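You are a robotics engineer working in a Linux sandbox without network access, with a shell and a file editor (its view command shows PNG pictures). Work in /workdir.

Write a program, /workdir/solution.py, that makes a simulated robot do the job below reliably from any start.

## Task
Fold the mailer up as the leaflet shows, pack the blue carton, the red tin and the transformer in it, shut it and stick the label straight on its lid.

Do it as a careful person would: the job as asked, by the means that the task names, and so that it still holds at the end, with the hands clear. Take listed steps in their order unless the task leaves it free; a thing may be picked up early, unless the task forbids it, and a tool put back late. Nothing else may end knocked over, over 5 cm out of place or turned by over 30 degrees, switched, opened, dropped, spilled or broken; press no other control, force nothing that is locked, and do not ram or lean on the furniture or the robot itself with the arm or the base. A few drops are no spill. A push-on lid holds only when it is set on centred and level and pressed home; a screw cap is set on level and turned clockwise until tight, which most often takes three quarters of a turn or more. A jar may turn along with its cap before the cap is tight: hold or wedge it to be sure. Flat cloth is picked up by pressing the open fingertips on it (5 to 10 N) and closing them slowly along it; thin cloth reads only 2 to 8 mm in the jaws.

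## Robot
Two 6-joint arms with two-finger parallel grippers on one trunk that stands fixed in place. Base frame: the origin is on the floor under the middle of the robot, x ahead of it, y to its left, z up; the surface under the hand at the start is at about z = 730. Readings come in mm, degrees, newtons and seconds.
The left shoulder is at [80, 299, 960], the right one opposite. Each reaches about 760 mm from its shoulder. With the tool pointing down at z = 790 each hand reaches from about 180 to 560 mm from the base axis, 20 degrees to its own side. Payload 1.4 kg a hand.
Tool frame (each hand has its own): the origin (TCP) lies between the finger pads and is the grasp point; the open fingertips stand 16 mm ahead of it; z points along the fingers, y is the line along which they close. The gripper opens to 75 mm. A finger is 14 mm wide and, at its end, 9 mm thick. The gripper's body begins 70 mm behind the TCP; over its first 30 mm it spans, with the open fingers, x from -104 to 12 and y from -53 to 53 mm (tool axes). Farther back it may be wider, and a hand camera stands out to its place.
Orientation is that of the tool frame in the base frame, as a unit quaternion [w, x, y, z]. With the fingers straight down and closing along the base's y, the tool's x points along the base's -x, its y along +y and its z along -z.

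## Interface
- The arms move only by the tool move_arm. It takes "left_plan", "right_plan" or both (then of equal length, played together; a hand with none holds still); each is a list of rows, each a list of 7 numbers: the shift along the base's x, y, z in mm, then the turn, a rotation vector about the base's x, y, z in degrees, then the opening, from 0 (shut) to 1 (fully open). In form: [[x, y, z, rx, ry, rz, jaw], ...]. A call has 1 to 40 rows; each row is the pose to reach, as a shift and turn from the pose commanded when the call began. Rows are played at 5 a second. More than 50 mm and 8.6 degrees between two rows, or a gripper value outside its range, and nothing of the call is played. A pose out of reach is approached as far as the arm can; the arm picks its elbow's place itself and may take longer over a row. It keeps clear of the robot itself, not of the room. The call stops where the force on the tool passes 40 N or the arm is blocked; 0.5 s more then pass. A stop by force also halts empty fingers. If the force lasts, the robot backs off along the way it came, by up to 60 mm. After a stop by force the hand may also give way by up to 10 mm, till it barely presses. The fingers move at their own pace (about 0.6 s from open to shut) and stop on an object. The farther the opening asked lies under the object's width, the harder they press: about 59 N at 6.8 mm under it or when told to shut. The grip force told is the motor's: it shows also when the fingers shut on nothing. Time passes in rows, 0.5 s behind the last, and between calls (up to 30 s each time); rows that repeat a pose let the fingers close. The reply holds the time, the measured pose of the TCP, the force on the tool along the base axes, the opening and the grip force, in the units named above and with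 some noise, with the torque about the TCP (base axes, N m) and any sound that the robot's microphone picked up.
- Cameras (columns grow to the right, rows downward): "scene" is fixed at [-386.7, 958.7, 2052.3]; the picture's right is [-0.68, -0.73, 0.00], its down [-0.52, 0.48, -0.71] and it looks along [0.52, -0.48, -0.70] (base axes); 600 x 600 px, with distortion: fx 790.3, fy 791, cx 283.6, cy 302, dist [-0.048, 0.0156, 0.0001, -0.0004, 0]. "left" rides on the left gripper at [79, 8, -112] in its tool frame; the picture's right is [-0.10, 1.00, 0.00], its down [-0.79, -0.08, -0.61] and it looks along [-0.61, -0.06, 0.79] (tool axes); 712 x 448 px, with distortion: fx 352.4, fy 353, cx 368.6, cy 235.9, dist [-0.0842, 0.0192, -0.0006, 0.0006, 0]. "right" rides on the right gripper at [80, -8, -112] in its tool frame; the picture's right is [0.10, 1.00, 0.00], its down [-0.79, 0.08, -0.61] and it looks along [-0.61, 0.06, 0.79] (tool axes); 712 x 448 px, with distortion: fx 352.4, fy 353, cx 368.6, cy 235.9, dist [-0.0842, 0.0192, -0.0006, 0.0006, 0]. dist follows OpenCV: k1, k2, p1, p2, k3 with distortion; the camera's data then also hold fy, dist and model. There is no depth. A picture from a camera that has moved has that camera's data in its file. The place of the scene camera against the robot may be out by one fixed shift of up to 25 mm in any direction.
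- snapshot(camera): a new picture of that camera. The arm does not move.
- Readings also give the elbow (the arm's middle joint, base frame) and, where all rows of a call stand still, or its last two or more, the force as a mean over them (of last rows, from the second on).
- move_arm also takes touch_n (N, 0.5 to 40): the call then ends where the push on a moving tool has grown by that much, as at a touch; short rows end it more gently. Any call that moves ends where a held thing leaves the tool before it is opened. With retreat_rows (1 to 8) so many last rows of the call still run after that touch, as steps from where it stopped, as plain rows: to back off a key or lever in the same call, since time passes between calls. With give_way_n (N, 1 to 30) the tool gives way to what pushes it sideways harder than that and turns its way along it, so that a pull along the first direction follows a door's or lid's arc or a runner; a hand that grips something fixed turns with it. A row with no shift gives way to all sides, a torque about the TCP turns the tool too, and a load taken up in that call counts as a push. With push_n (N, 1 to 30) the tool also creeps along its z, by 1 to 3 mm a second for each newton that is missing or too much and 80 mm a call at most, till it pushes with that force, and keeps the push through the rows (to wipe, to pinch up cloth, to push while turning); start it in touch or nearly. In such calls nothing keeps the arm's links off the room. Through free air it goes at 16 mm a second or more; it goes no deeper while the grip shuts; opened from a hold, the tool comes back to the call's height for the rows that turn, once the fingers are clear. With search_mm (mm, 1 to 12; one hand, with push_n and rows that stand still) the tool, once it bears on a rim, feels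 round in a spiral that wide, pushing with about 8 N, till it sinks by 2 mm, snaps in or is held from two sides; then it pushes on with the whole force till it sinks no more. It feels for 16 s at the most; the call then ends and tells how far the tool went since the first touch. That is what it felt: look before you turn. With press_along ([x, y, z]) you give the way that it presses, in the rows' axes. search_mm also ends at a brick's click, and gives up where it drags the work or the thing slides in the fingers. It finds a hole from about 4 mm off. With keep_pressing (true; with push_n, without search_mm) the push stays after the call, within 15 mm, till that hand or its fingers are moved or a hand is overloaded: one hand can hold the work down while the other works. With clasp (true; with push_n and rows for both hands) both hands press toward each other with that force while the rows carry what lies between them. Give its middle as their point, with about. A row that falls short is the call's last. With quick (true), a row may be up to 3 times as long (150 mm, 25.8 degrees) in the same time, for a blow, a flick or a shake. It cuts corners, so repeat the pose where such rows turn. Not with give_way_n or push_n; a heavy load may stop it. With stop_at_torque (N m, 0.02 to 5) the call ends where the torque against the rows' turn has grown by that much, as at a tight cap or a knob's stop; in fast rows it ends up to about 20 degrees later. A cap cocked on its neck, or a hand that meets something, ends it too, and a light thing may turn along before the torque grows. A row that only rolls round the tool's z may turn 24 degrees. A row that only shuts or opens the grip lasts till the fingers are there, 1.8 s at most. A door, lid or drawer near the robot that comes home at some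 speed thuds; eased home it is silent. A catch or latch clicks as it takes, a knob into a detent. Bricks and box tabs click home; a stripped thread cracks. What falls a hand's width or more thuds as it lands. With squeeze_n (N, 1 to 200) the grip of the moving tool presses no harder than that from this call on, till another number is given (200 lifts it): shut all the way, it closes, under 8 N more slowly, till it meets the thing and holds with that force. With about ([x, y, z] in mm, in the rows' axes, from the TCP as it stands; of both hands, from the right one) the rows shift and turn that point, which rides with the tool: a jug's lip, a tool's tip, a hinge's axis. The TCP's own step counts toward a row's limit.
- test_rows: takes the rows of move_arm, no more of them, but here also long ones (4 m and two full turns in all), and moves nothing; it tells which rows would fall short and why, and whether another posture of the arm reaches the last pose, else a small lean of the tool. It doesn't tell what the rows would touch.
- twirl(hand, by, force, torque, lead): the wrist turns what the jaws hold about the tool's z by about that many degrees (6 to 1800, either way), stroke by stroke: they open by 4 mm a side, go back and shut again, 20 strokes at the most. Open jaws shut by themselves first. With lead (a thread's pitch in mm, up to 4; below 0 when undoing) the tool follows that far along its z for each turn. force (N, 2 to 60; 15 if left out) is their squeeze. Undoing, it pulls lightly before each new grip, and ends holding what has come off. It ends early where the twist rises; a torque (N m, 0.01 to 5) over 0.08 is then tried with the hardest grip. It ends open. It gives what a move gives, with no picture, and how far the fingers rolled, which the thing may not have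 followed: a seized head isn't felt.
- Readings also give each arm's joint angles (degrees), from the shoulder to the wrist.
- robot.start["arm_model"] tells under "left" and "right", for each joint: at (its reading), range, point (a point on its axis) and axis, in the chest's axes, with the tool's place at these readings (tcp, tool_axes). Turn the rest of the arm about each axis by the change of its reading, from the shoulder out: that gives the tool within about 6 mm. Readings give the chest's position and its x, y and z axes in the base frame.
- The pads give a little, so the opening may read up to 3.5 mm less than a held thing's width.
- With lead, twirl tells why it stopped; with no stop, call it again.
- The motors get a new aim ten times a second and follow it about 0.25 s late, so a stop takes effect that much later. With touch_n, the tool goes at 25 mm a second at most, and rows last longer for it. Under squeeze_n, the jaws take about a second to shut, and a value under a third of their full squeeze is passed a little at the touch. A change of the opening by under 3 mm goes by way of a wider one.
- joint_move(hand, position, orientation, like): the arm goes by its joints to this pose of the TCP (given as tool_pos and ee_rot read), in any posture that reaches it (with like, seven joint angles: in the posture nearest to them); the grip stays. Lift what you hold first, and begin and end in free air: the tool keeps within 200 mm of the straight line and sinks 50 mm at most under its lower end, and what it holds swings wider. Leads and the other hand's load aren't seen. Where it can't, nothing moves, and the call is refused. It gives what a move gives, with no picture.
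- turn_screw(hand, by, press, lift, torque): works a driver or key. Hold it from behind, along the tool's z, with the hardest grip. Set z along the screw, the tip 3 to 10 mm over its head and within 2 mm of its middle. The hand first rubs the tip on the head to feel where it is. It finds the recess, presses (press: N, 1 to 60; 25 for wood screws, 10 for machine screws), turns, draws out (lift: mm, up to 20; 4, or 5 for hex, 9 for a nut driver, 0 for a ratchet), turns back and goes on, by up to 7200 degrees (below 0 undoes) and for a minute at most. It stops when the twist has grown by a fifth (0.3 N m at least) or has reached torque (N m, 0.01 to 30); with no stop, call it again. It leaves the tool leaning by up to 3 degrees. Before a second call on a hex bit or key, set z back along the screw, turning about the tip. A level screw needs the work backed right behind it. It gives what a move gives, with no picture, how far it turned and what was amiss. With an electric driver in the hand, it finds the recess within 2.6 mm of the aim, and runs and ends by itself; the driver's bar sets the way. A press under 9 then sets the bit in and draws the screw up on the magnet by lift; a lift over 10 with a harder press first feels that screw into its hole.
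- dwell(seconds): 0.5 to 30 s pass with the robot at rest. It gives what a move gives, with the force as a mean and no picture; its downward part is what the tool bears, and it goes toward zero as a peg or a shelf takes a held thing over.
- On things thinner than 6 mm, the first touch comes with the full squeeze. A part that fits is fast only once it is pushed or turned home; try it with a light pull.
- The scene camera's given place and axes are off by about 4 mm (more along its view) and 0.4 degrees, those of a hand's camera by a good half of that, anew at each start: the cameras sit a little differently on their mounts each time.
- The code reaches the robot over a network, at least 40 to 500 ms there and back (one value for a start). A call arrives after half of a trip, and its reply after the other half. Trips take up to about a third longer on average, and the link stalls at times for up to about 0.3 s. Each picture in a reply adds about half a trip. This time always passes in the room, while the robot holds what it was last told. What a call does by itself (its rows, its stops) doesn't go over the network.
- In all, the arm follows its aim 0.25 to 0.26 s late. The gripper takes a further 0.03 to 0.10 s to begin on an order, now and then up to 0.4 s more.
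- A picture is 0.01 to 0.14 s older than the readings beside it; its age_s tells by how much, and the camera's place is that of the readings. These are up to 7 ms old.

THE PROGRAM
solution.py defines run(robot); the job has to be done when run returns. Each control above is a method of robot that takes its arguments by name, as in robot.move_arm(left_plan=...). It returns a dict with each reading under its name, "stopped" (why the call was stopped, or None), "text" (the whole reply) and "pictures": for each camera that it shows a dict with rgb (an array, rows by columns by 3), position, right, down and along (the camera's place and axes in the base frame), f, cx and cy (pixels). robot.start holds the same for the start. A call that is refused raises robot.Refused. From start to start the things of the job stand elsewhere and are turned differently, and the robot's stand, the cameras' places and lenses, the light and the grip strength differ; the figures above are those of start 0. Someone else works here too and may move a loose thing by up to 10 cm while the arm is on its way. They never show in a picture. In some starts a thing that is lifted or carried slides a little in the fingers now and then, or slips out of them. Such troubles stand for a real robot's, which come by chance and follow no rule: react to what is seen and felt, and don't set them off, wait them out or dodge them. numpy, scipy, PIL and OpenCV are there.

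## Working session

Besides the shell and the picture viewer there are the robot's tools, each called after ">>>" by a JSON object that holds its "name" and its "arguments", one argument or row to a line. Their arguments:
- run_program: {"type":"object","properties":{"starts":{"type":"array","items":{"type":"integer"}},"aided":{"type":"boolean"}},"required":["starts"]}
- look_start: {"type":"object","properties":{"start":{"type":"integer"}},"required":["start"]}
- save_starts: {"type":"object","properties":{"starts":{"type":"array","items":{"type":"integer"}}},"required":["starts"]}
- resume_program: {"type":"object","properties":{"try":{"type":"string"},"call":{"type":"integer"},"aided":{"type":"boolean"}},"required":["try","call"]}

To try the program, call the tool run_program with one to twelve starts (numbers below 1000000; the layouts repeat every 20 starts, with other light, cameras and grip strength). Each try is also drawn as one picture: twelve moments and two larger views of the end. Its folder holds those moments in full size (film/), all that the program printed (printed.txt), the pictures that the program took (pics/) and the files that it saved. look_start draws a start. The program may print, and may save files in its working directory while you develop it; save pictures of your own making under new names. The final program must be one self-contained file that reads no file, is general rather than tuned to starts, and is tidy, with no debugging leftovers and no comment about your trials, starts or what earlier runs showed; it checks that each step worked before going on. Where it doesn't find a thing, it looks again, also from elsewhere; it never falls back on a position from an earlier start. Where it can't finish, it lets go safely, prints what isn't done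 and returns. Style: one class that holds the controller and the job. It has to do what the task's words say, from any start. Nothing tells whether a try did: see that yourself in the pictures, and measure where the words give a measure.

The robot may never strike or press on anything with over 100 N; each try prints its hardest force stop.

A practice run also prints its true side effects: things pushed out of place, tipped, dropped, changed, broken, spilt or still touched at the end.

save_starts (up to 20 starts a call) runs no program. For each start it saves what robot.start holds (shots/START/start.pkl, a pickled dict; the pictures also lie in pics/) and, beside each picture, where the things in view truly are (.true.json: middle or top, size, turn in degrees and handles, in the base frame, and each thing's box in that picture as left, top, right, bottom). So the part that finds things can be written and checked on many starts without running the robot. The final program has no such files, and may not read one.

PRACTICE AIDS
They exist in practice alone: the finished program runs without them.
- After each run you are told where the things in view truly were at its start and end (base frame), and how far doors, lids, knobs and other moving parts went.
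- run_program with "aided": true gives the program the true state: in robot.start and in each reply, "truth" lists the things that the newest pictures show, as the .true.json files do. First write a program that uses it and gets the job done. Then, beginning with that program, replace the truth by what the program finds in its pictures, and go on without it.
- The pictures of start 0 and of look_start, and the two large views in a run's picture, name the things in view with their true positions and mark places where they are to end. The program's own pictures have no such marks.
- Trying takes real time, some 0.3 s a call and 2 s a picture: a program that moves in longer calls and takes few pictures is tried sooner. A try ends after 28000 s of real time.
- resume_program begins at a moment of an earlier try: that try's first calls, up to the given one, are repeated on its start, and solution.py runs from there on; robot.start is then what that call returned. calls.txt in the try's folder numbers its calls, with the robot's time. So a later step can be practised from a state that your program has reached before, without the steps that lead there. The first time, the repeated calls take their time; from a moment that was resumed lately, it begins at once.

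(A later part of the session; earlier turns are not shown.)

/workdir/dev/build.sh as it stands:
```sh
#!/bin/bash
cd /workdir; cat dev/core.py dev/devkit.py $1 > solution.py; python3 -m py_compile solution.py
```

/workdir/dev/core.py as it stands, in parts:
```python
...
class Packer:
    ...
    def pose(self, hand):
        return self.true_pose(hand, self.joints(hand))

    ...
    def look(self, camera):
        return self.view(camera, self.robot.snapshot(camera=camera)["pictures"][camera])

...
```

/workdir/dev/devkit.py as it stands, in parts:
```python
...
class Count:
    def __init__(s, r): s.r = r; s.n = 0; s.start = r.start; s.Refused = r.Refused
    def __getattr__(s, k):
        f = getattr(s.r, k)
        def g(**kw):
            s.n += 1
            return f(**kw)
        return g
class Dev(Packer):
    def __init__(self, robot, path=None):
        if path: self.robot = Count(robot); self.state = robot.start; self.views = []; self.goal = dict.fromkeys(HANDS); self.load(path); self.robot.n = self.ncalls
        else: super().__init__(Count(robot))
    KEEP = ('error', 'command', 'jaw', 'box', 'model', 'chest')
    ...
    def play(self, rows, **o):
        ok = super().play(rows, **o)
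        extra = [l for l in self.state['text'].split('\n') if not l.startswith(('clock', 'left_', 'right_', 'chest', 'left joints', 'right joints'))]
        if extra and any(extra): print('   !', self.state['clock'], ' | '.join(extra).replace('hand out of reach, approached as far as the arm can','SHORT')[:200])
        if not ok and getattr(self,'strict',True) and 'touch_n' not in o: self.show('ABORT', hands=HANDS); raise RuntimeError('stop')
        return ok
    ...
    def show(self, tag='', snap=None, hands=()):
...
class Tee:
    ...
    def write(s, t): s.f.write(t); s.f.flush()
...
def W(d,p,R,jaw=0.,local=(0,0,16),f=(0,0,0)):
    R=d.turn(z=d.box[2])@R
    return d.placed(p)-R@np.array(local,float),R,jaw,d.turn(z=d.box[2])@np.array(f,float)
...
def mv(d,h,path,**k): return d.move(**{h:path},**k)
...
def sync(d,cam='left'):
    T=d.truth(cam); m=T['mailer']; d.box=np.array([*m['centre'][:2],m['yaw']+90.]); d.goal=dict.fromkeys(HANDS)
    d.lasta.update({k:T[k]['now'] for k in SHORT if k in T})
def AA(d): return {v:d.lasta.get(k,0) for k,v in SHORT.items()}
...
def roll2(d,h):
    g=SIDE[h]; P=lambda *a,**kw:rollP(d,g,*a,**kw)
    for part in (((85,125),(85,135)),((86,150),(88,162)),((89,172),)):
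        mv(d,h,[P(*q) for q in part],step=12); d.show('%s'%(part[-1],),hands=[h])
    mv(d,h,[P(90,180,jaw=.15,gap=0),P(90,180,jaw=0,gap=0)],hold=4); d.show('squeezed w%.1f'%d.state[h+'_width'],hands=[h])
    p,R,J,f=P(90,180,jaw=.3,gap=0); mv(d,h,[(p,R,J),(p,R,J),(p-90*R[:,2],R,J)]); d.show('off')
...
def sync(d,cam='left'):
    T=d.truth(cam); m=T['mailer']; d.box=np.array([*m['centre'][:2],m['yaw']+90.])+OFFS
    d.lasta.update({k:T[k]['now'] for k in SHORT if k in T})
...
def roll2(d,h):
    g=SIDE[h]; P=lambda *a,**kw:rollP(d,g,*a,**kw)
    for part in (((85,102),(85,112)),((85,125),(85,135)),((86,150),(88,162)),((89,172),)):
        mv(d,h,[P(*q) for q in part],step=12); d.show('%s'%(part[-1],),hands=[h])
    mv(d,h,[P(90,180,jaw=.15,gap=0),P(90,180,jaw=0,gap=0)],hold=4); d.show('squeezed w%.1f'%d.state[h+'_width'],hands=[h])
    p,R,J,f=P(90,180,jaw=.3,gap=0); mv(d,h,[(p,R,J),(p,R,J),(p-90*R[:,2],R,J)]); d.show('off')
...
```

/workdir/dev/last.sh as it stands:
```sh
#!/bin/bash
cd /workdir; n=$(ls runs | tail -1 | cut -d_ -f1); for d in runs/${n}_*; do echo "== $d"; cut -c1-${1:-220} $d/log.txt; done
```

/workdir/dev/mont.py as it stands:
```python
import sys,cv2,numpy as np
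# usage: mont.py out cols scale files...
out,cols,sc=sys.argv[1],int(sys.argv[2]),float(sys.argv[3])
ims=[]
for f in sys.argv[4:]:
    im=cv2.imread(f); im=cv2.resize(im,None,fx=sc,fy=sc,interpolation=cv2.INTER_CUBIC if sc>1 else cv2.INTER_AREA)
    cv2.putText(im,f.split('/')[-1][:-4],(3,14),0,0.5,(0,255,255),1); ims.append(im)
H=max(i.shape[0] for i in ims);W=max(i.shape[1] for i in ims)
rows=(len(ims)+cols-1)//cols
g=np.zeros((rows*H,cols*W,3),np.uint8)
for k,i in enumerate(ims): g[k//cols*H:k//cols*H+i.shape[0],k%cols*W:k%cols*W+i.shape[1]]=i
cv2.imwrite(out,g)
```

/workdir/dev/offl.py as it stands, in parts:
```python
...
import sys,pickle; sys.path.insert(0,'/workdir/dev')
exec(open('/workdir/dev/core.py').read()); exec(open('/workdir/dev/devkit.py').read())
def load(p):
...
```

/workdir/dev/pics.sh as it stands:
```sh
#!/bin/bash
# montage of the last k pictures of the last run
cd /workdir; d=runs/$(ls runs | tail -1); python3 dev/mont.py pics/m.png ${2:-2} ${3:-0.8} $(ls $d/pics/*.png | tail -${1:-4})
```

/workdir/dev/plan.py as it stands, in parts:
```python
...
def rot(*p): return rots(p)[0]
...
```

>>> {"name": "resume_program", "arguments": {
  "try": "038_start9",
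  "call": 57,
  "aided": true
}}

```text
start 9: the program ran to its end; ended at 250 s after 61 calls; force stops 0; side effects: spares box left back ear is still touched; picture: runs/062_start9/film.png
truly, at the start (base frame, mm): mailer middle [324.0, 65.0, 742.0], turned -90.0 degrees; blue carton middle [545.0, 303.0, 752.0], turned 91.0 degrees; mailer inside top [328.0, 65.0, 744.0], turned -90.0 degrees; red tin middle [370.0, 329.0, 751.0], turned -144.0 degrees; transformer middle [545.0, 369.0, 752.0], turned 177.0 degrees; label middle [492.0, -210.0, 816.0], turned -90.0 degrees; mailer right front ear middle [237.0, -51.0, 742.0], turned to -0.0 degrees (shut 90.0, open 0.0); mailer right outer wall middle [324.0, -58.0, 742.0], turned to 0.0 degrees (shut 90.0, open 0.0); mailer right wall top middle [324.0, -90.0, 742.0], turned to -0.0 degrees (shut 90.0, open 0.0); mailer right inner wall middle [324.0, -122.0, 742.0], turned to -0.0 degrees (shut 90.0, open 0.0); mailer left inner wall middle [324.0, 252.0, 742.0], turned to -0.0 degrees (shut 90.0, open 0.0); mailer front wall middle [236.0, 65.0, 742.0], turned to 0.0 degrees (shut 90.0, open 0.0); mailer left wall top middle [324.0, 220.0, 742.0], turned to -0.0 degrees (shut 90.0, open 0.0); mailer right back ear middle [411.0, -51.0, 742.0], turned to 0.0 degrees (shut 90.0, open 0.0); mailer left outer wall middle [324.0, 187.0, 742.0], turned to 0.0 degrees (shut 90.0, open 0.0); packing board middle [394.0, 65.0, 735.0], turned -90.0 degrees
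truly, at the end (base frame, mm): mailer middle [334.0, 62.0, 743.0], turned -87.0 degrees; blue carton middle [545.0, 303.0, 752.0], turned 91.0 degrees; mailer inside top [338.0, 62.0, 744.0], turned -87.0 degrees; red tin middle [370.0, 329.0, 751.0], turned -144.0 degrees; transformer middle [545.0, 369.0, 752.0], turned 177.0 degrees; label middle [492.0, -210.0, 816.0], turned -90.0 degrees; mailer left back ear middle [388.0, 181.0, 770.0], turned to -1.9 degrees (shut 90.0, open 0.0); mailer left lid wing middle [389.0, 168.0, 859.0], turned to 0.6 degrees (shut 90.0, open 0.0); mailer right wall top middle [338.0, -28.0, 802.0], turned to 71.3 degrees (shut 90.0, open 0.0); mailer right front ear middle [302.0, -29.0, 773.0], turned to 89.5 degrees (shut 90.0, open 0.0); mailer left outer wall middle [329.0, 185.0, 743.0], turned to 0.2 degrees (shut 90.0, open 0.0); mailer left wall top middle [327.0, 217.0, 743.0], turned to 0.9 degrees (shut 90.0, open 0.0); mailer right inner wall middle [338.0, -24.0, 774.0], turned to 107.7 degrees (shut 90.0, open 0.0); mailer right outer wall middle [338.0, -31.0, 772.0], turned to 89.8 degrees (shut 90.0, open 0.0); mailer left inner wall middle [326.0, 249.0, 743.0], turned to 0.0 degrees (shut 90.0, open 0.0); mailer right lid wing middle [398.0, -38.0, 859.0], turned to -1.4 degrees (shut 90.0, open 0.0)
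truly, parts that move: mailer right front ear turns from 90 (shut) to 0 (open) degrees: -0 at the start, -6.4 to 161 on the way, 89.5 at the end; mailer right outer wall turns from 90 (shut) to 0 (open) degrees: 0 at the start, 0 to 90.3 on the way, 89.8 at the end; mailer right wall top turns from 90 (shut) to 0 (open) degrees: -0 at the start, -0 to 87 on the way, 71.3 at the end; mailer right inner wall turns from 90 (shut) to 0 (open) degrees: -0 at the start, -0 to 108.7 on the way, 107.7 at the end; mailer left inner wall turns from 90 (shut) to 0 (open) degrees: -0 at the start, -0 to -0 on the way, 0 at the end; mailer front wall turns from 90 (shut) to 0 (open) degrees: 0 at the start, 0 to 139 on the way, 83.4 at the end; mailer left wall top turns from 90 (shut) to 0 (open) degrees: -0 at the start, -0 to 1.1 on the way, 0.9 at the end; mailer right back ear turns from 90 (shut) to 0 (open) degrees: 0 at the start, -0.4 to 159.5 on the way, 89.8 at the end
```

```bash
cd /workdir; dev/last.sh
```

```text
== runs/062_start9
pinched w2.1 #59 M(348,63,789) y0 t52 B=51.4 r err[0.6 0.6 0.7] F[ 0.6 -0.7  0.3]
off #60 M(349,63,789) y0 t52 eFR=-3.4 oL=0.6 oR=1.1 r err[0.5 0.3 0.3] F[ 0.3 -0.6  1.4]
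122 #61 M(329,67,743) y0 t0 F=119 B=39.8 r err[-4.6 -2.9 -1.6] F[-1.   0.   2.4]
  box [334.2  67.2  -0.3]
top #62 M(329,67,742) y0 t0 F=138 eFL=-4.6 eFR=-4.8 oR=0.3 r err[ 3.7  1.4 -2.6] F[-4.  -3.4  8. ]
held #63 M(330,67,742) y0 t0 eFL=-6.4 eFR=-6.4 r err[ 3.4  1.3 -2.4] F[-4.2 -2.   8. ]
repinched w2.4 #65 M(330,65,743) y-1 t0 F=88 eFL=-0.9 eFR=-5.2 r err[-1.   0.5  2.4] F[ 1.7  1.6 -1.1]
straddle #67  l err[ 3.3 -0.2  0.6] F[ 2.9  0.6 -1.1]
pinched w2.3 #68 M(328,65,743) y-1 t1 F=88.7 B=79.8 lid=-0.3 eBL=1.2 l err[0.2 0.3 0.4] F[ 2.1 -0.6  0.3] r err[-0.2  0.7  2.7] F[ 1.   0.2 -0.6]
F free #69 M(329,64,743) y0 t1 F=82.3 eFR=-1.4 l err[0.2 0.3 0.4] F[ 2.7  0.6 -0.2] r err[-2.7 -0.5  1.5] F[ 1.8  1.5 -0.5]
122 #71 M(327,63,743) y-1 t1 B=119 l err[-0.3  0.9 -0.9] F[0.3 0.2 3. ]
  box [334.5  66.3  -0.3]
top #72 M(323,63,743) y0 t0 B=131 lid=0.4 eBL=2.2 oL=-1.3 tL=1.1 l err[-1.6  0.6 -0.9] F[2.7 0.2 6.6]
held #73 B=133 eBL=1 l err[-0.   0.7 -0.6] F[ 1.9 -0.4  3.6]
repinched w1.6 #74 M(330,63,746) y0 t3 B=84.9 eBL=0.3 oL=0.1 l err[ 0.3  1.1 -1.3] F[-1.9  0.6  0. ]
released #75 M(329,63,742) y0 t0 B=75.7 eBL=1.5 l err[-0.6  1.1  2. ] F[-2.1 -1.5  0.4]
[334.5  66.3  -0.3]
[334.6  62.3   0. ] {'F': 81.7, 'B': 75.7, 'lid': 0.2, 'flap': 0, 'wL': 0.6, 'wR': 0, 'eFL': -0.8, 'eFR': -1.4, 'eBL': 1.5, 'eBR': 0, 'oL': 0.1, 'tL': 1.0, 'iL': 0.0, 'oR': 0.3, 'tR': 0, 'iR': 0}
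  hold [-42.8  48.5   1. ] [-2.5, 2.8, 25.9]
held #78  l err[ 1.8 -1.4 -0.3] F[-2.5  2.8 25.9]
at #79 wR=0.7 r err[0.8 1.7 1.8] F[ 2.4 -0.9  0. ]
eBR 45 #80 B=74.9 eBR=45.5 r err[-0.7  1.3  1.2] F[ 2.4 -0.1 -2. ]
eBR 90 #81 B=73.9 eBR=94.5 r err[ 1.8 -0.4  1.5] F[-0.3 -1.9  1.6]
eBR 155 #82 B=68.9 eBR=160 r err[-3.5  3.2  1.9] F[-1.4 -2.1  1.4]
rel #84 eBR=81.4 r err[-2.1  1.5  3.6] F[-0.1  1.6 -2.2]
at #85  r err[1.  1.1 3.4] F[-0.3 -0.2  3.3]
eFR 45 #86 F=84.8 eFR=48.4 r err[-0.7  2.5  2.7] F[-1.8 -0.5  0.7]
eFR 90 #87 M(330,63,742) y0 t0 F=86.5 eFR=93.7 r err[-1.1  0.5  0.8] F[-1.4 -2.4  0.8]
eFR 155 #88 F=82.7 eFR=161 r err[3.4 1.7 1.5] F[ 0.7 -1.8  1.5]
rel #90 F=80.8 eFR=82.7 r err[-1.4  1.4  3.8] F[ 0.3  1.6 -2.2]
first #96 oR=6.5 tR=5.1 iR=4.7 r err[ 0.4 -2.1  2.7] F[ 2.2 -2.9 -2.1]
down #97 M(330,62,742) y0 t0 oR=0.2 tR=1 iR=1.1
second #98 oR=6.2 tR=41.9 iR=15.9 r err[0.6 4.6 2.2] F[-1.4 -3.3  1.3]
back #99 oR=0.7 tR=18.6 iR=3.4 r err[-0.3  1.2  1.9] F[ 2.2  1.6 -1.4]
under #100  r err[-0.3  1.7  3.2] F[ 1.7 -1.7 -0.2]
(60, 40) #101 oR=51.2 tR=46.5 iR=12.7 r err[-1.2 -0.7 -0.2] F[-1.6 -1.9  0.4]
(85, 55) #102 F=79.8 eFR=87.3 eBR=85.6 oR=80.6 tR=51.4 r err[-0.1  1.3  1.7] F[-1.1 -0.9  2.6]
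(85, 90) #103 eFR=88.9 eBR=92.2 oR=87.4 tR=50.5 iR=42.4 r err[ 0.7 -1.4  1.1] F[1.9 1.4 2.5]
before F #104 iR=43.3 l err[ 2.2  0.7 -0.8] F[-0.2 -0.1  1.7]
F up #105 F=88.8 l err[2.7 0.3 0.5] F[-3.2  0.8 -0.2] r err[ 0.6 -1.1  1.4] F[ 0.9 -0.2  4.1]
straddle #107 F=83.5 iR=44.2 l err[ 2.3 -1.1  0.9] F[ 3.4 -0.4 -1.1]
pinched w1.7 #108 M(328,61,743) y2 t0 wR=-0.7 eBL=-2 eBR=89.4 oR=88.3 tR=51.5 iR=43.1 l err[ 3.1 -0.2  0.7] F[ 2.8  0.1 -0.1] r err[ 0.3 -0.1  2.2] F[-0.8  0.   2.6]
(85, 112) #109 M(331,61,743) y4 t0 eBL=-3.6 oR=85.3 tR=74.4 iR=48.7 r err[-3.3  5.2  3.6] F[-1.1 -3.8  2.9]
(85, 135) #111 M(332,60,742) y5 t0 oR=87.9 tR=77.3 iR=60 r err[-3.5  3.3 -0.7] F[-0.2 -2.7  3.6]
(88, 162) #112 M(332,61,742) y4 t0 oR=88.8 tR=87 iR=75 r err[-3.1  1.7 -2.7] F[-1.3 -2.5  3.3]
(89, 172) #114 tR=71.3 iR=98.8 r err[-2.   0.9 -1.6] F[-0.9 -1.2  2.5]
squeezed w8.6 #115 M(333,63,743) y2 t0 eFR=89.9 eBL=-1.5 oR=90.3 iR=109 r err[-1.1  0.2 -2. ] F[-2.5 -2.6  2. ]
off #116 M(334,62,743) y3 t0 wR=-1.4 iR=108
real 283 s
```

```bash
cd /workdir; dev/pics.sh 2 2 1.2
```

```text
(no output)
```

View /workdir/pics/m.png

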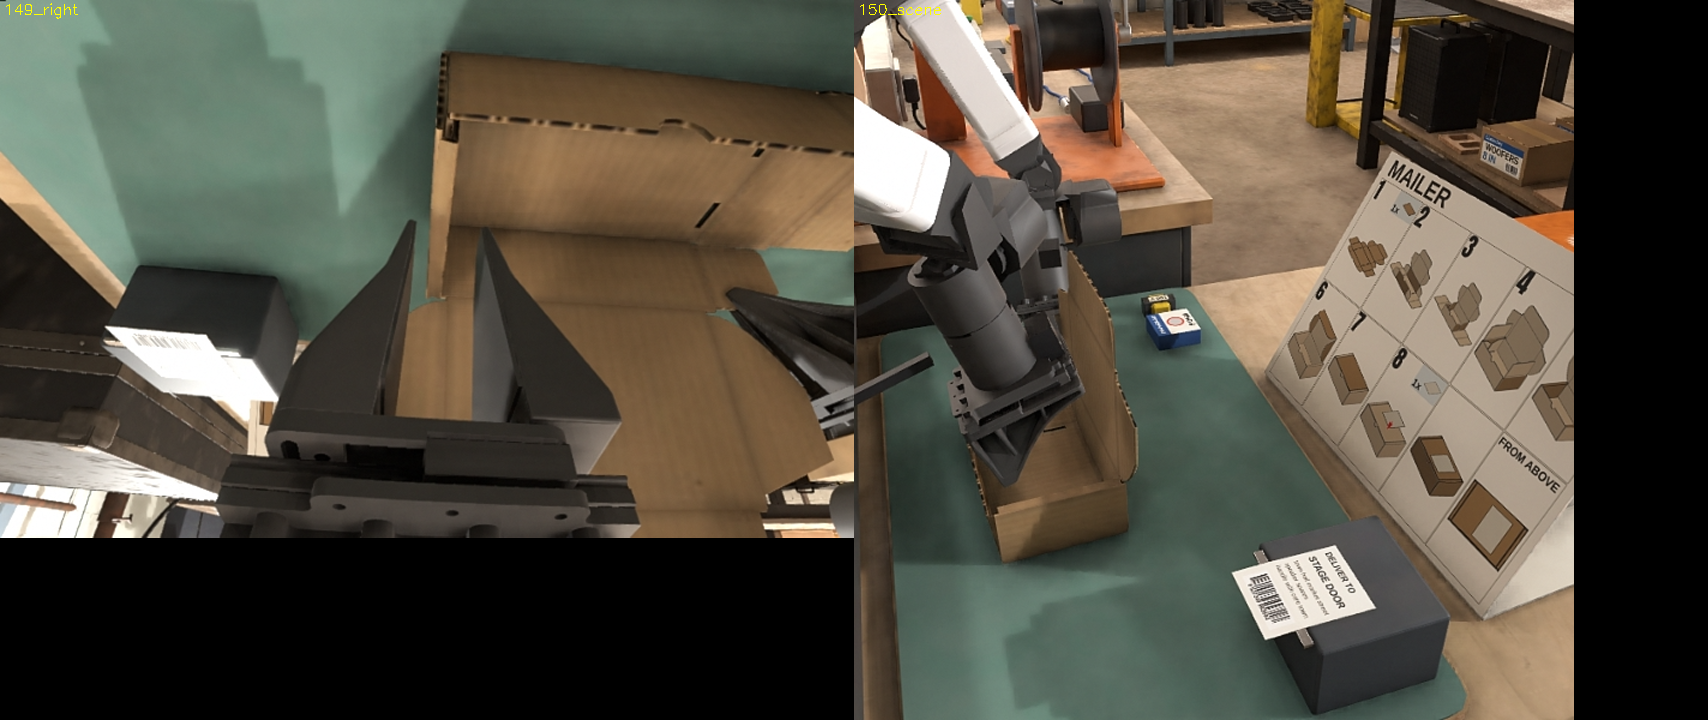

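```bash
cd /workdir; cat > dev/e22.py <<'EOF'
def main(robot):
    d = Dev(robot,'/workdir/runs/062_start9/s116.pkl'); h='right'; sync(d,'right'); print(d.box,AA(d))
    R=rot(-19,0,0)
    P=lambda z,f=0:W(d,[-6,-88,z],R,0,(-6,0,16),(0,0,-f))
    mv(d,h,[P(85),P(66)],hold=2); d.show('over',hands=[h])
    for z,f in((62,0),(60,2),(59,5),(58,10),(57,18)):
        mv(d,h,[P(z,f)],hold=2); d.show('press %d'%z,hands=[h])
    print(d.state['text']); print(d.state.keys())
    mv(d,h,[P(62),P(90)],hold=2); d.show('off',hands=[h]); d.look('right')
    print([t for t in d.state['truth'] if 'inner' in t['name']])
EOF
dev/build.sh dev/e22.py
```

```text
(no output)
```

>>> {"name": "resume_program", "arguments": {
  "try": "062_start9",
  "call": 116,
  "aided": true
}}

```text
start 9: the program ran to its end; ended at 259 s after 9 calls; force stops 0; side effects: spares box left back ear is still touched; picture: runs/063_start9/film.png
truly, at the start (base frame, mm): mailer middle [324.0, 65.0, 742.0], turned -90.0 degrees; blue carton middle [545.0, 303.0, 752.0], turned 91.0 degrees; mailer inside top [328.0, 65.0, 744.0], turned -90.0 degrees; red tin middle [370.0, 329.0, 751.0], turned -144.0 degrees; transformer middle [545.0, 369.0, 752.0], turned 177.0 degrees; label middle [492.0, -210.0, 816.0], turned -90.0 degrees; mailer right front ear middle [237.0, -51.0, 742.0], turned to -0.0 degrees (shut 90.0, open 0.0); mailer right outer wall middle [324.0, -58.0, 742.0], turned to 0.0 degrees (shut 90.0, open 0.0); mailer right wall top middle [324.0, -90.0, 742.0], turned to -0.0 degrees (shut 90.0, open 0.0); mailer right inner wall middle [324.0, -122.0, 742.0], turned to -0.0 degrees (shut 90.0, open 0.0); mailer left inner wall middle [324.0, 252.0, 742.0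], turned to -0.0 degrees (shut 90.0, open 0.0); mailer front wall middle [236.0, 65.0, 742.0], turned to 0.0 degrees (shut 90.0, open 0.0); mailer left wall top middle [324.0, 220.0, 742.0], turned to -0.0 degrees (shut 90.0, open 0.0); mailer right back ear middle [411.0, -51.0, 742.0], turned to 0.0 degrees (shut 90.0, open 0.0); mailer left outer wall middle [324.0, 187.0, 742.0], turned to 0.0 degrees (shut 90.0, open 0.0); packing board middle [394.0, 65.0, 735.0], turned -90.0 degrees
truly, at the end (base frame, mm): mailer middle [330.0, 62.0, 743.0], turned -91.0 degrees; blue carton middle [545.0, 303.0, 752.0], turned 91.0 degrees; mailer inside top [334.0, 62.0, 744.0], turned -91.0 degrees; transformer middle [545.0, 369.0, 752.0], turned 177.0 degrees; label middle [492.0, -210.0, 816.0], turned -90.0 degrees; mailer left back ear middle [389.0, 177.0, 770.0], turned to 0.9 degrees (shut 90.0, open 0.0); mailer right inner wall middle [329.0, -41.0, 807.0], turned to 60.8 degrees (shut 90.0, open 0.0); mailer left lid wing middle [388.0, 165.0, 859.0], turned to 0.6 degrees (shut 90.0, open 0.0); mailer right wall top middle [328.0, -67.0, 792.0], turned to 42.4 degrees (shut 90.0, open 0.0); mailer right front ear middle [292.0, -31.0, 773.0], turned to 81.4 degrees (shut 90.0, open 0.0); mailer left outer wall middle [331.0, 185.0, 743.0], turned to 0.9 degrees (shut 90.0, open 0.0); mailer right lid wing middle [387.0, -42.0, 859.0], turned to -1.3 degrees (shut 90.0, open 0.0); mailer right outer wall middle [329.0, -49.0, 765.0], turned to 51.8 degrees (shut 90.0, open 0.0); mailer left wall top middle [332.0, 217.0, 744.0], turned to 0.8 degrees (shut 90.0, open 0.0); mailer right back ear middle [361.0, -29.0, 770.0], turned to 87.9 degrees (shut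 90.0, open 0.0); mailer left inner wall middle [332.0, 249.0, 745.0], turned to 0.2 degrees (shut 90.0, open 0.0)
truly, parts that move: mailer right front ear turns from 90 (shut) to 0 (open) degrees: -0 at the start, -6.1 to 158.6 on the way, 81.4 at the end; mailer right outer wall turns from 90 (shut) to 0 (open) degrees: 0 at the start, 0 to 90.5 on the way, 51.8 at the end; mailer right wall top turns from 90 (shut) to 0 (open) degrees: -0 at the start, -0 to 79.8 on the way, 42.4 at the end; mailer right inner wall turns from 90 (shut) to 0 (open) degrees: -0 at the start, -0 to 111.4 on the way, 60.8 at the end; mailer left inner wall turns from 90 (shut) to 0 (open) degrees: -0 at the start, -0 to 0.2 on the way, 0.2 at the end; mailer front wall turns from 90 (shut) to 0 (open) degrees: 0 at the start, 0 to 138.9 on the way, 88.4 at the end; mailer left wall top turns from 90 (shut) to 0 (open) degrees: -0 at the start, -0 to 1 on the way, 0.8 at the end; mailer right back ear turns from 90 (shut) to 0 (open) degrees: 0 at the start, -0.1 to 164.4 on the way, 87.9 at the end
```

```bash
cd /workdir; dev/last.sh 700
```

```text
== runs/063_start9
RESYNC right
[333.6  60.3  -2. ] {'F': 83.5, 'B': 68.9, 'lid': 0.2, 'flap': 0, 'wL': 0.6, 'wR': -1.3, 'eFL': -0.8, 'eFR': 81.7, 'eBL': 2.5, 'eBR': 86.4, 'oL': 1.7, 'tL': 0.8, 'iL': 0.0, 'oR': 51.3, 'tR': 42.4, 'iR': 60.8}
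over #118 M(330,62,744) y-1 t1 eFR=84.9 eBL=1.3 eBR=87.4 oR=50.3 tR=47.7 iR=69.9 r err[ 0.1 -3.6 -5.4] F[-0.2  0.3  3.4]
press 62 #119 M(330,62,743) y-1 t0 eFR=86.4 oL=1 oR=51 r err[-1.1 -4.1 -6.8] F[-0.9 -0.5  5.2]
press 60 #120 M(330,62,742) y-1 t0 eFR=91.2 oR=53.5 r err[-1.6 -5.7 -6.9] F[0.1 0.3 7.2]
press 59 #121 eFR=99.6 eBR=88.2 oR=57.8 tR=46.9 r err[-1.3 -9.8 -6.3] F[-1.3  0.4 11. ]
press 58 #122 eFR=105 oR=60.7 iR=70.8 r err[ -0.7 -12.   -5.9] F[-0.9  0.9 13.6]
press 57 #123 F=88.4 eFR=122 oR=68.4 r err[ -0.  -18.   -3.3] F[-1.2  2.7 16.1]
clock: 256.5
left_tool_pos: [392.2, 177.8, 793.0]
left_ee_rot: [0.2, 0.703, -0.66, 0.174]
left_wrist_force: [0.9, -0.9, 0.4]
left_mean force: [0.92, -0.51, 0.78]
left_moment: [0.17, 0.08, 0.03]
left_width: 1.7
left_grasp_force: 56.1
left_joint angles: [-0.1, 34.3, 0.0, 118.5, 28.6, 59.3, 93.2]
left_elbow: [228.2, 300.7, 1175.5]
right_tool_pos: [309.0, -10.0, 813.9]
right_ee_rot: [0.164, -0.006, 0.986, 0.035]
right_wrist_force: [-1.2, 2.7, 16.1]
right_mean force: [-1.42, 3.0, 17.38]
right_moment: [0.01, 0.0, -0.03]
right_width: 0.0
right_grasp_force: 43.3
right_joint angles: [49.6, 26.1, 0.0, 111.5, 26.8, 101.6, 47.4]
right_elbow: [147.6, -195.8, 1199.5]
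right joints allow a turn about the tool's z of: [70.0, -170.0]
chest position: [-0.0, 0.1, 960.0]
chest axes: [[1.0, 0.0, 0.0002], [0.0, 1.0, -0.0001], [-0.0002, 0.0001, 1.0]]
dict_keys(['stopped', 'text', 'clock', 'left_tool_pos', 'left_ee_rot', 'left_wrist_force', 'left_mean force', 'left_moment', 'left_width', 'left_grasp_force', 'left_joint angles', 'left_elbow', 'right_tool_pos', 'right_ee_rot', 'right_wrist_force', 'right_mean force', 'right_moment', 'right_width', 'right_grasp_force', 'right_joint angles', 'right_elbow', "right joints allow a turn about the tool's z of", 'chest position', 'chest axes', 'truth', 'pictures'])
off #124 M(330,62,743) y-1 t0 eFR=81.4 oR=51.8 tR=42.4 iR=60.8 r err[ 3.8 -1.5 -0.5] F[-0.5 -0.6 -1.2]
[{'name': 'mailer right inner wall', 'centre': [329.0, -41.0, 807.0], 'handles': [[329.0, -22.0, 816.0]], 'moves': 'turns', 'axis': [-1.0, 0.01, 0.0], 'pivot': [328.0, -67.0, 795.0], 'now': 60.8, 'shut_open': [90.0, 0.0]}]
real 14 s
```

```bash
cd /workdir; python3 - <<'EOF'
s=open('/workdir/dev/devkit.py').read()
s=s.replace("""    def __getattr__(s, k):
        f = getattr(s.r, k)
        def g(**kw):
            s.n += 1
            return f(**kw)""","""    def __getattr__(s, k):
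        f = getattr(s.r, k)
        def g(**kw):
            s.n += 1
            r = f(**kw)
            if k != 'snapshot':
                extra = [l for l in r['text'].split('\\n') if l and not l.startswith(('clock', 'left_', 'right_', 'chest', 'left joints', 'right joints', 'stops so far'))]
                if extra: print('   ! #%d' % s.n, ' | '.join(extra).replace('hand out of reach, approached as far as the arm can','SHORT').replace('; the commanded pose is now the measured one','')[:200])
            return r""")
s=s.replace("        if extra and any(extra): print(","        if 0: print(")
open('/workdir/dev/devkit.py','w').write(s)
EOF
cat > dev/e22.py <<'EOF'
def main(robot):
    d = Dev(robot,'/workdir/runs/062_start9/s108.pkl'); h='right'; b=d.box; sync(d,'right'); print(d.box,AA(d)); d.box=b
    roll2(d,h); sync(d,'right')
    R=rot(-19,0,0)
    P=lambda z,f=0:W(d,[-6,-88,z],R,0,(-6,0,16),(0,0,-f))
    mv(d,h,[P(85),P(66)],hold=2); d.show('over',hands=[h])
    for z,f in((62,0),(60,2),(59,5),(58,10),(57,18)):
        mv(d,h,[P(z,f)],hold=2); d.show('press %d'%z,hands=[h])
    mv(d,h,[P(62),P(90)],hold=2); d.show('off',hands=[h]); d.look('right')
EOF
dev/build.sh dev/e22.py
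```

```text
(no output)
```

>>> {"name": "resume_program", "arguments": {
  "try": "062_start9",
  "call": 108,
  "aided": true
}}

```text
start 9: the program ran to its end; ended at 257 s after 16 calls; force stops 0; side effects: spares box left back ear is still touched; picture: runs/064_start9/film.png
truly, at the start (base frame, mm): mailer middle [324.0, 65.0, 742.0], turned -90.0 degrees; blue carton middle [545.0, 303.0, 752.0], turned 91.0 degrees; mailer inside top [328.0, 65.0, 744.0], turned -90.0 degrees; red tin middle [370.0, 329.0, 751.0], turned -144.0 degrees; transformer middle [545.0, 369.0, 752.0], turned 177.0 degrees; label middle [492.0, -210.0, 816.0], turned -90.0 degrees; mailer right front ear middle [237.0, -51.0, 742.0], turned to -0.0 degrees (shut 90.0, open 0.0); mailer right outer wall middle [324.0, -58.0, 742.0], turned to 0.0 degrees (shut 90.0, open 0.0); mailer right wall top middle [324.0, -90.0, 742.0], turned to -0.0 degrees (shut 90.0, open 0.0); mailer right inner wall middle [324.0, -122.0, 742.0], turned to -0.0 degrees (shut 90.0, open 0.0); mailer left inner wall middle [324.0, 252.0, 742.0], turned to -0.0 degrees (shut 90.0, open 0.0); mailer front wall middle [236.0, 65.0, 742.0], turned to 0.0 degrees (shut 90.0, open 0.0); mailer left wall top middle [324.0, 220.0, 742.0], turned to -0.0 degrees (shut 90.0, open 0.0); mailer right back ear middle [411.0, -51.0, 742.0], turned to 0.0 degrees (shut 90.0, open 0.0); mailer left outer wall middle [324.0, 187.0, 742.0], turned to 0.0 degrees (shut 90.0, open 0.0); packing board middle [394.0, 65.0, 735.0], turned -90.0 degrees
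truly, at the end (base frame, mm): mailer middle [328.0, 62.0, 743.0], turned -90.0 degrees; blue carton middle [545.0, 303.0, 752.0], turned 91.0 degrees; mailer inside top [332.0, 62.0, 744.0], turned -90.0 degrees; transformer middle [545.0, 369.0, 752.0], turned 177.0 degrees; label middle [492.0, -210.0, 816.0], turned -90.0 degrees; mailer left back ear middle [386.0, 178.0, 770.0], turned to 0.7 degrees (shut 90.0, open 0.0); mailer right inner wall middle [327.0, -41.0, 808.0], turned to 62.3 degrees (shut 90.0, open 0.0); mailer left lid wing middle [388.0, 166.0, 859.0], turned to 0.6 degrees (shut 90.0, open 0.0); mailer right wall top middle [327.0, -67.0, 792.0], turned to 38.7 degrees (shut 90.0, open 0.0); mailer right front ear middle [290.0, -31.0, 773.0], turned to 81.4 degrees (shut 90.0, open 0.0); mailer right outer wall middle [327.0, -49.0, 765.0], turned to 51.8 degrees (shut 90.0, open 0.0); mailer left outer wall middle [328.0, 185.0, 743.0], turned to 0.9 degrees (shut 90.0, open 0.0); mailer right lid wing middle [388.0, -41.0, 859.0], turned to -1.5 degrees (shut 90.0, open 0.0); mailer right back ear middle [360.0, -29.0, 770.0], turned to 86.9 degrees (shut 90.0, open 0.0); mailer left wall top middle [328.0, 217.0, 743.0], turned to 0.9 degrees (shut 90.0, open 0.0); mailer left inner wall middle [328.0, 249.0, 745.0], turned to 0.3 degrees (shut 90.0, open 0.0)
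truly, parts that move: mailer right front ear turns from 90 (shut) to 0 (open) degrees: -0 at the start, -6.1 to 158.6 on the way, 81.4 at the end; mailer right outer wall turns from 90 (shut) to 0 (open) degrees: 0 at the start, 0 to 90.4 on the way, 51.8 at the end; mailer right wall top turns from 90 (shut) to 0 (open) degrees: -0 at the start, -0 to 73.4 on the way, 38.7 at the end; mailer right inner wall turns from 90 (shut) to 0 (open) degrees: -0 at the start, -0 to 111.9 on the way, 62.3 at the end; mailer left inner wall turns from 90 (shut) to 0 (open) degrees: -0 at the start, -0 to 0.3 on the way, 0.3 at the end; mailer front wall turns from 90 (shut) to 0 (open) degrees: 0 at the start, 0 to 138.9 on the way, 92.3 at the end; mailer left wall top turns from 90 (shut) to 0 (open) degrees: -0 at the start, -0 to 1 on the way, 0.9 at the end; mailer right back ear turns from 90 (shut) to 0 (open) degrees: 0 at the start, -0.1 to 164.4 on the way, 86.9 at the end
```

```bash
cd /workdir; dev/last.sh 300
```

```text
== runs/064_start9
[331.6  59.3   3. ] {'F': 83.5, 'B': 68.9, 'lid': 0.2, 'flap': 0, 'wL': 0.6, 'wR': -1.3, 'eFL': -0.8, 'eFR': 89.5, 'eBL': -2.2, 'eBR': 89.5, 'oL': 0.2, 'tL': 0.8, 'iL': 0.0, 'oR': 89.7, 'tR': 46.4, 'iR': 48.1}
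(85, 112) #110 M(329,59,742) y4 t0 wR=2.5 eBL=-3.5 oR=88.5 tR=67.1 iR=55.7 r err[-7.6  6.6  3.5] F[-1.7 -6.4  6.8]
(85, 135) #111 M(332,58,743) y6 t0 eBL=-5.1 oR=87.1 iR=74.7 r err[-5.8  5.3  3.8] F[ 0.  -1.5  1.9]
(88, 162) #112 M(330,59,743) y4 t0 eBL=-3.7 oR=88.6 tR=73.4 iR=88.9 r err[-2.8  2.4  1.6] F[-0.9 -3.2  1.2]
(89, 172) #113 M(330,60,742) y4 t0 oR=90 tR=68.1 iR=112 r err[-1.2  4.9  2.3] F[-1.  -1.9  3.2]
squeezed w8.5 #114 M(331,62,743) y2 t0 eBL=-0.2 r err[1.4 1.5 2. ] F[-3.2 -4.3  2.5]
off #115 M(325,62,745) y-1 t1 wR=-1.5 eFR=81.8 eBL=2.2 eBR=86.2 oL=1.2 oR=51.4 tR=38.6 iR=62.3
over #117 M(327,63,742) y0 t0 eFR=85.8 eBL=0.9 tR=44.6 iR=73.1 r err[-0.7 -0.2 -0.8] F[-2.6 -1.6  7.5]
press 62 #118 eFR=94.4 eBR=87.2 oR=55.4 r err[-0.6 -4.6 -3.5] F[-2.8  0.5 12.2]
press 60 #119 eFR=105 oR=61.1 r err[-0.7 -9.7 -3.5] F[-2.2  1.6 16. ]
press 59 #120 eFR=114 eBR=87.9 oR=65.1 r err[ -0.7 -13.4  -2.9] F[-3.4  1.6 18.1]
press 58 #121 M(327,62,742) y0 t0 F=91.2 eFR=129 oR=71.8 r err[  0.2 -18.8  -1.2] F[-2.3  2.  18.3]
press 57 #122 F=92.3 eFR=131 oR=72.7 r err[  1.9 -16.5   1.1] F[-4.2  1.9 24.8]
off #123 M(328,62,743) y0 t0 eFR=81.4 eBR=86.9 oR=51.8 tR=38.7 iR=62.3 r err[-0.9 -0.8  4.6] F[ 0.1  1.7 -1.2]
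real 31 s
```

```bash
cd /workdir; cat > dev/e22.py <<'EOF'
def main(robot):
    d = Dev(robot,'/workdir/runs/064_start9/s114.pkl'); h='right'; b=d.box; sync(d,'right'); print(d.box,AA(d)); d.box=b
    p,R=d.pose(h)
    mv(d,h,[(p,R,0)],hold=4,squeeze_n=8); d.show('light w%.1f g%.0f'%(d.state[h+'_width'],d.state[h+'_grasp_force']),hands=[h])
    for z,f in((1,5),(2,10),(3,15),(5,20),(7,24)):
        mv(d,h,[(p-[0,0,z],R,0,np.array([0,0,-f]))],hold=2); d.show('press %d w%.1f'%(z,d.state[h+'_width']),hands=[h])
    d.look('right'); d.look('left')
    p,R=d.pose(h)
    mv(d,h,[(p,R,0),(p,R,.15),(p,R,.2),(p,R,.3)],hold=2); d.show('open',hands=[h])
    mv(d,h,[(p-90*R[:,2],R,.3)],hold=2); d.show('off',hands=[h]); d.look('right')
EOF
dev/build.sh dev/e22.py
```

```text
(no output)
```

>>> {"name": "resume_program", "arguments": {
  "try": "064_start9",
  "call": 114,
  "aided": true
}}

```text
start 9: the program ran to its end; ended at 259 s after 12 calls; force stops 0; side effects: spares box left back ear is still touched; spares box right inner is still touched; picture: runs/065_start9/film.png
truly, at the start (base frame, mm): mailer middle [324.0, 65.0, 742.0], turned -90.0 degrees; blue carton middle [545.0, 303.0, 752.0], turned 91.0 degrees; mailer inside top [328.0, 65.0, 744.0], turned -90.0 degrees; red tin middle [370.0, 329.0, 751.0], turned -144.0 degrees; transformer middle [545.0, 369.0, 752.0], turned 177.0 degrees; label middle [492.0, -210.0, 816.0], turned -90.0 degrees; mailer right front ear middle [237.0, -51.0, 742.0], turned to -0.0 degrees (shut 90.0, open 0.0); mailer right outer wall middle [324.0, -58.0, 742.0], turned to 0.0 degrees (shut 90.0, open 0.0); mailer right wall top middle [324.0, -90.0, 742.0], turned to -0.0 degrees (shut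 90.0, open 0.0); mailer right inner wall middle [324.0, -122.0, 742.0], turned to -0.0 degrees (shut 90.0, open 0.0); mailer left inner wall middle [324.0, 252.0, 742.0], turned to -0.0 degrees (shut 90.0, open 0.0); mailer front wall middle [236.0, 65.0, 742.0], turned to 0.0 degrees (shut 90.0, open 0.0); mailer left wall top middle [324.0, 220.0, 742.0], turned to -0.0 degrees (shut 90.0, open 0.0); mailer right back ear middle [411.0, -51.0, 742.0], turned to 0.0 degrees (shut 90.0, open 0.0); mailer left outer wall middle [324.0, 187.0, 742.0], turned to 0.0 degrees (shut 90.0, open 0.0); packing board middle [394.0, 65.0, 735.0], turned -90.0 degrees
truly, at the end (base frame, mm): mailer middle [326.0, 61.0, 745.0], turned -91.0 degrees; blue carton middle [545.0, 303.0, 752.0], turned 91.0 degrees; mailer inside top [330.0, 61.0, 746.0], turned -91.0 degrees; transformer middle [545.0, 369.0, 752.0], turned 177.0 degrees; label middle [492.0, -210.0, 816.0], turned -90.0 degrees; mailer left back ear middle [386.0, 177.0, 771.0], turned to 1.4 degrees (shut 90.0, open 0.0); mailer right inner wall middle [324.0, -39.0, 810.0], turned to 67.2 degrees (shut 90.0, open 0.0); mailer right wall top middle [324.0, -66.0, 797.0], turned to 38.6 degrees (shut 90.0, open 0.0); mailer left lid wing middle [387.0, 165.0, 861.0], turned to 0.6 degrees (shut 90.0, open 0.0); mailer right front ear middle [288.0, -32.0, 777.0], turned to 81.4 degrees (shut 90.0, open 0.0); mailer right outer wall middle [325.0, -49.0, 770.0], turned to 53.5 degrees (shut 90.0, open 0.0); mailer left outer wall middle [328.0, 183.0, 743.0], turned to 1.2 degrees (shut 90.0, open 0.0); mailer left wall top middle [328.0, 216.0, 744.0], turned to 0.9 degrees (shut 90.0, open 0.0); mailer right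 lid wing middle [386.0, -41.0, 864.0], turned to -1.5 degrees (shut 90.0, open 0.0); mailer left inner wall middle [329.0, 247.0, 744.0], turned to 0.2 degrees (shut 90.0, open 0.0); mailer back wall middle [385.0, 61.0, 775.0], turned to 89.3 degrees (shut 90.0, open 0.0)
truly, parts that move: mailer right front ear turns from 90 (shut) to 0 (open) degrees: -0 at the start, -0 to 90.1 on the way, 81.4 at the end; mailer right outer wall turns from 90 (shut) to 0 (open) degrees: 0 at the start, 0 to 90.4 on the way, 53.5 at the end; mailer right wall top turns from 90 (shut) to 0 (open) degrees: -0 at the start, -0 to 73.4 on the way, 38.6 at the end; mailer right inner wall turns from 90 (shut) to 0 (open) degrees: -0 at the start, -0 to 111.9 on the way, 67.2 at the end; mailer left inner wall turns from 90 (shut) to 0 (open) degrees: -0 at the start, -0 to 0.2 on the way, 0.2 at the end; mailer front wall turns from 90 (shut) to 0 (open) degrees: 0 at the start, 0 to 83 on the way, 83 at the end; mailer left wall top turns from 90 (shut) to 0 (open) degrees: -0 at the start, -0 to 0.9 on the way, 0.9 at the end; mailer right back ear turns from 90 (shut) to 0 (open) degrees: 0 at the start, 0 to 90 on the way, 86.5 at the end
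```

```bash
cd /workdir; dev/last.sh 300; dev/pics.sh 3 2 1.2
```

```text
== runs/065_start9
[336.6  61.3   2. ] {'F': 83.0, 'B': 68.9, 'lid': 0.2, 'flap': 0, 'wL': 0.6, 'wR': 2.5, 'eFL': -0.8, 'eFR': 90.0, 'eBL': -0.2, 'eBR': 90.0, 'oL': 0.2, 'tL': 0.8, 'iL': -0.0, 'oR': 90.4, 'tR': 68.7, 'iR': 111.3}
light w9.5 g12 #116  r err[-0.5  1.5  1.1] F[-3.8 -4.6  4.7]
press 1 w10.0 #117 M(331,62,742) y2 t0  r err[-0.4  2.3  1.7] F[-3.8 -2.7  9.1]
press 2 w10.1 #118  r err[0.1 2.2 3. ] F[-1.4 -1.6 11.5]
press 3 w10.0 #119  r err[0.7 2.4 5.9] F[-1.2 -0.3 10.2]
press 5 w10.1 #120  r err[1.3 2.6 6.2] F[-0.6 -1.1 21.6]
press 7 w10.1 #121  r err[3.  2.8 5.8] F[-1.3 -2.4 28. ]
open #124 B=89.1 r err[-1.8  3.9 -2.7] F[-0.8 -2.5 16.4]
off #125 M(326,61,745) y-1 t1 wR=-1.5 eFR=81.4 eBL=1.4 eBR=86.5 oL=1.2 oR=53.5 tR=38.6 iR=67.2 r err[-4.1  2.   4.5] F[-0.6  0.1 -1.4]
real 23 s
```

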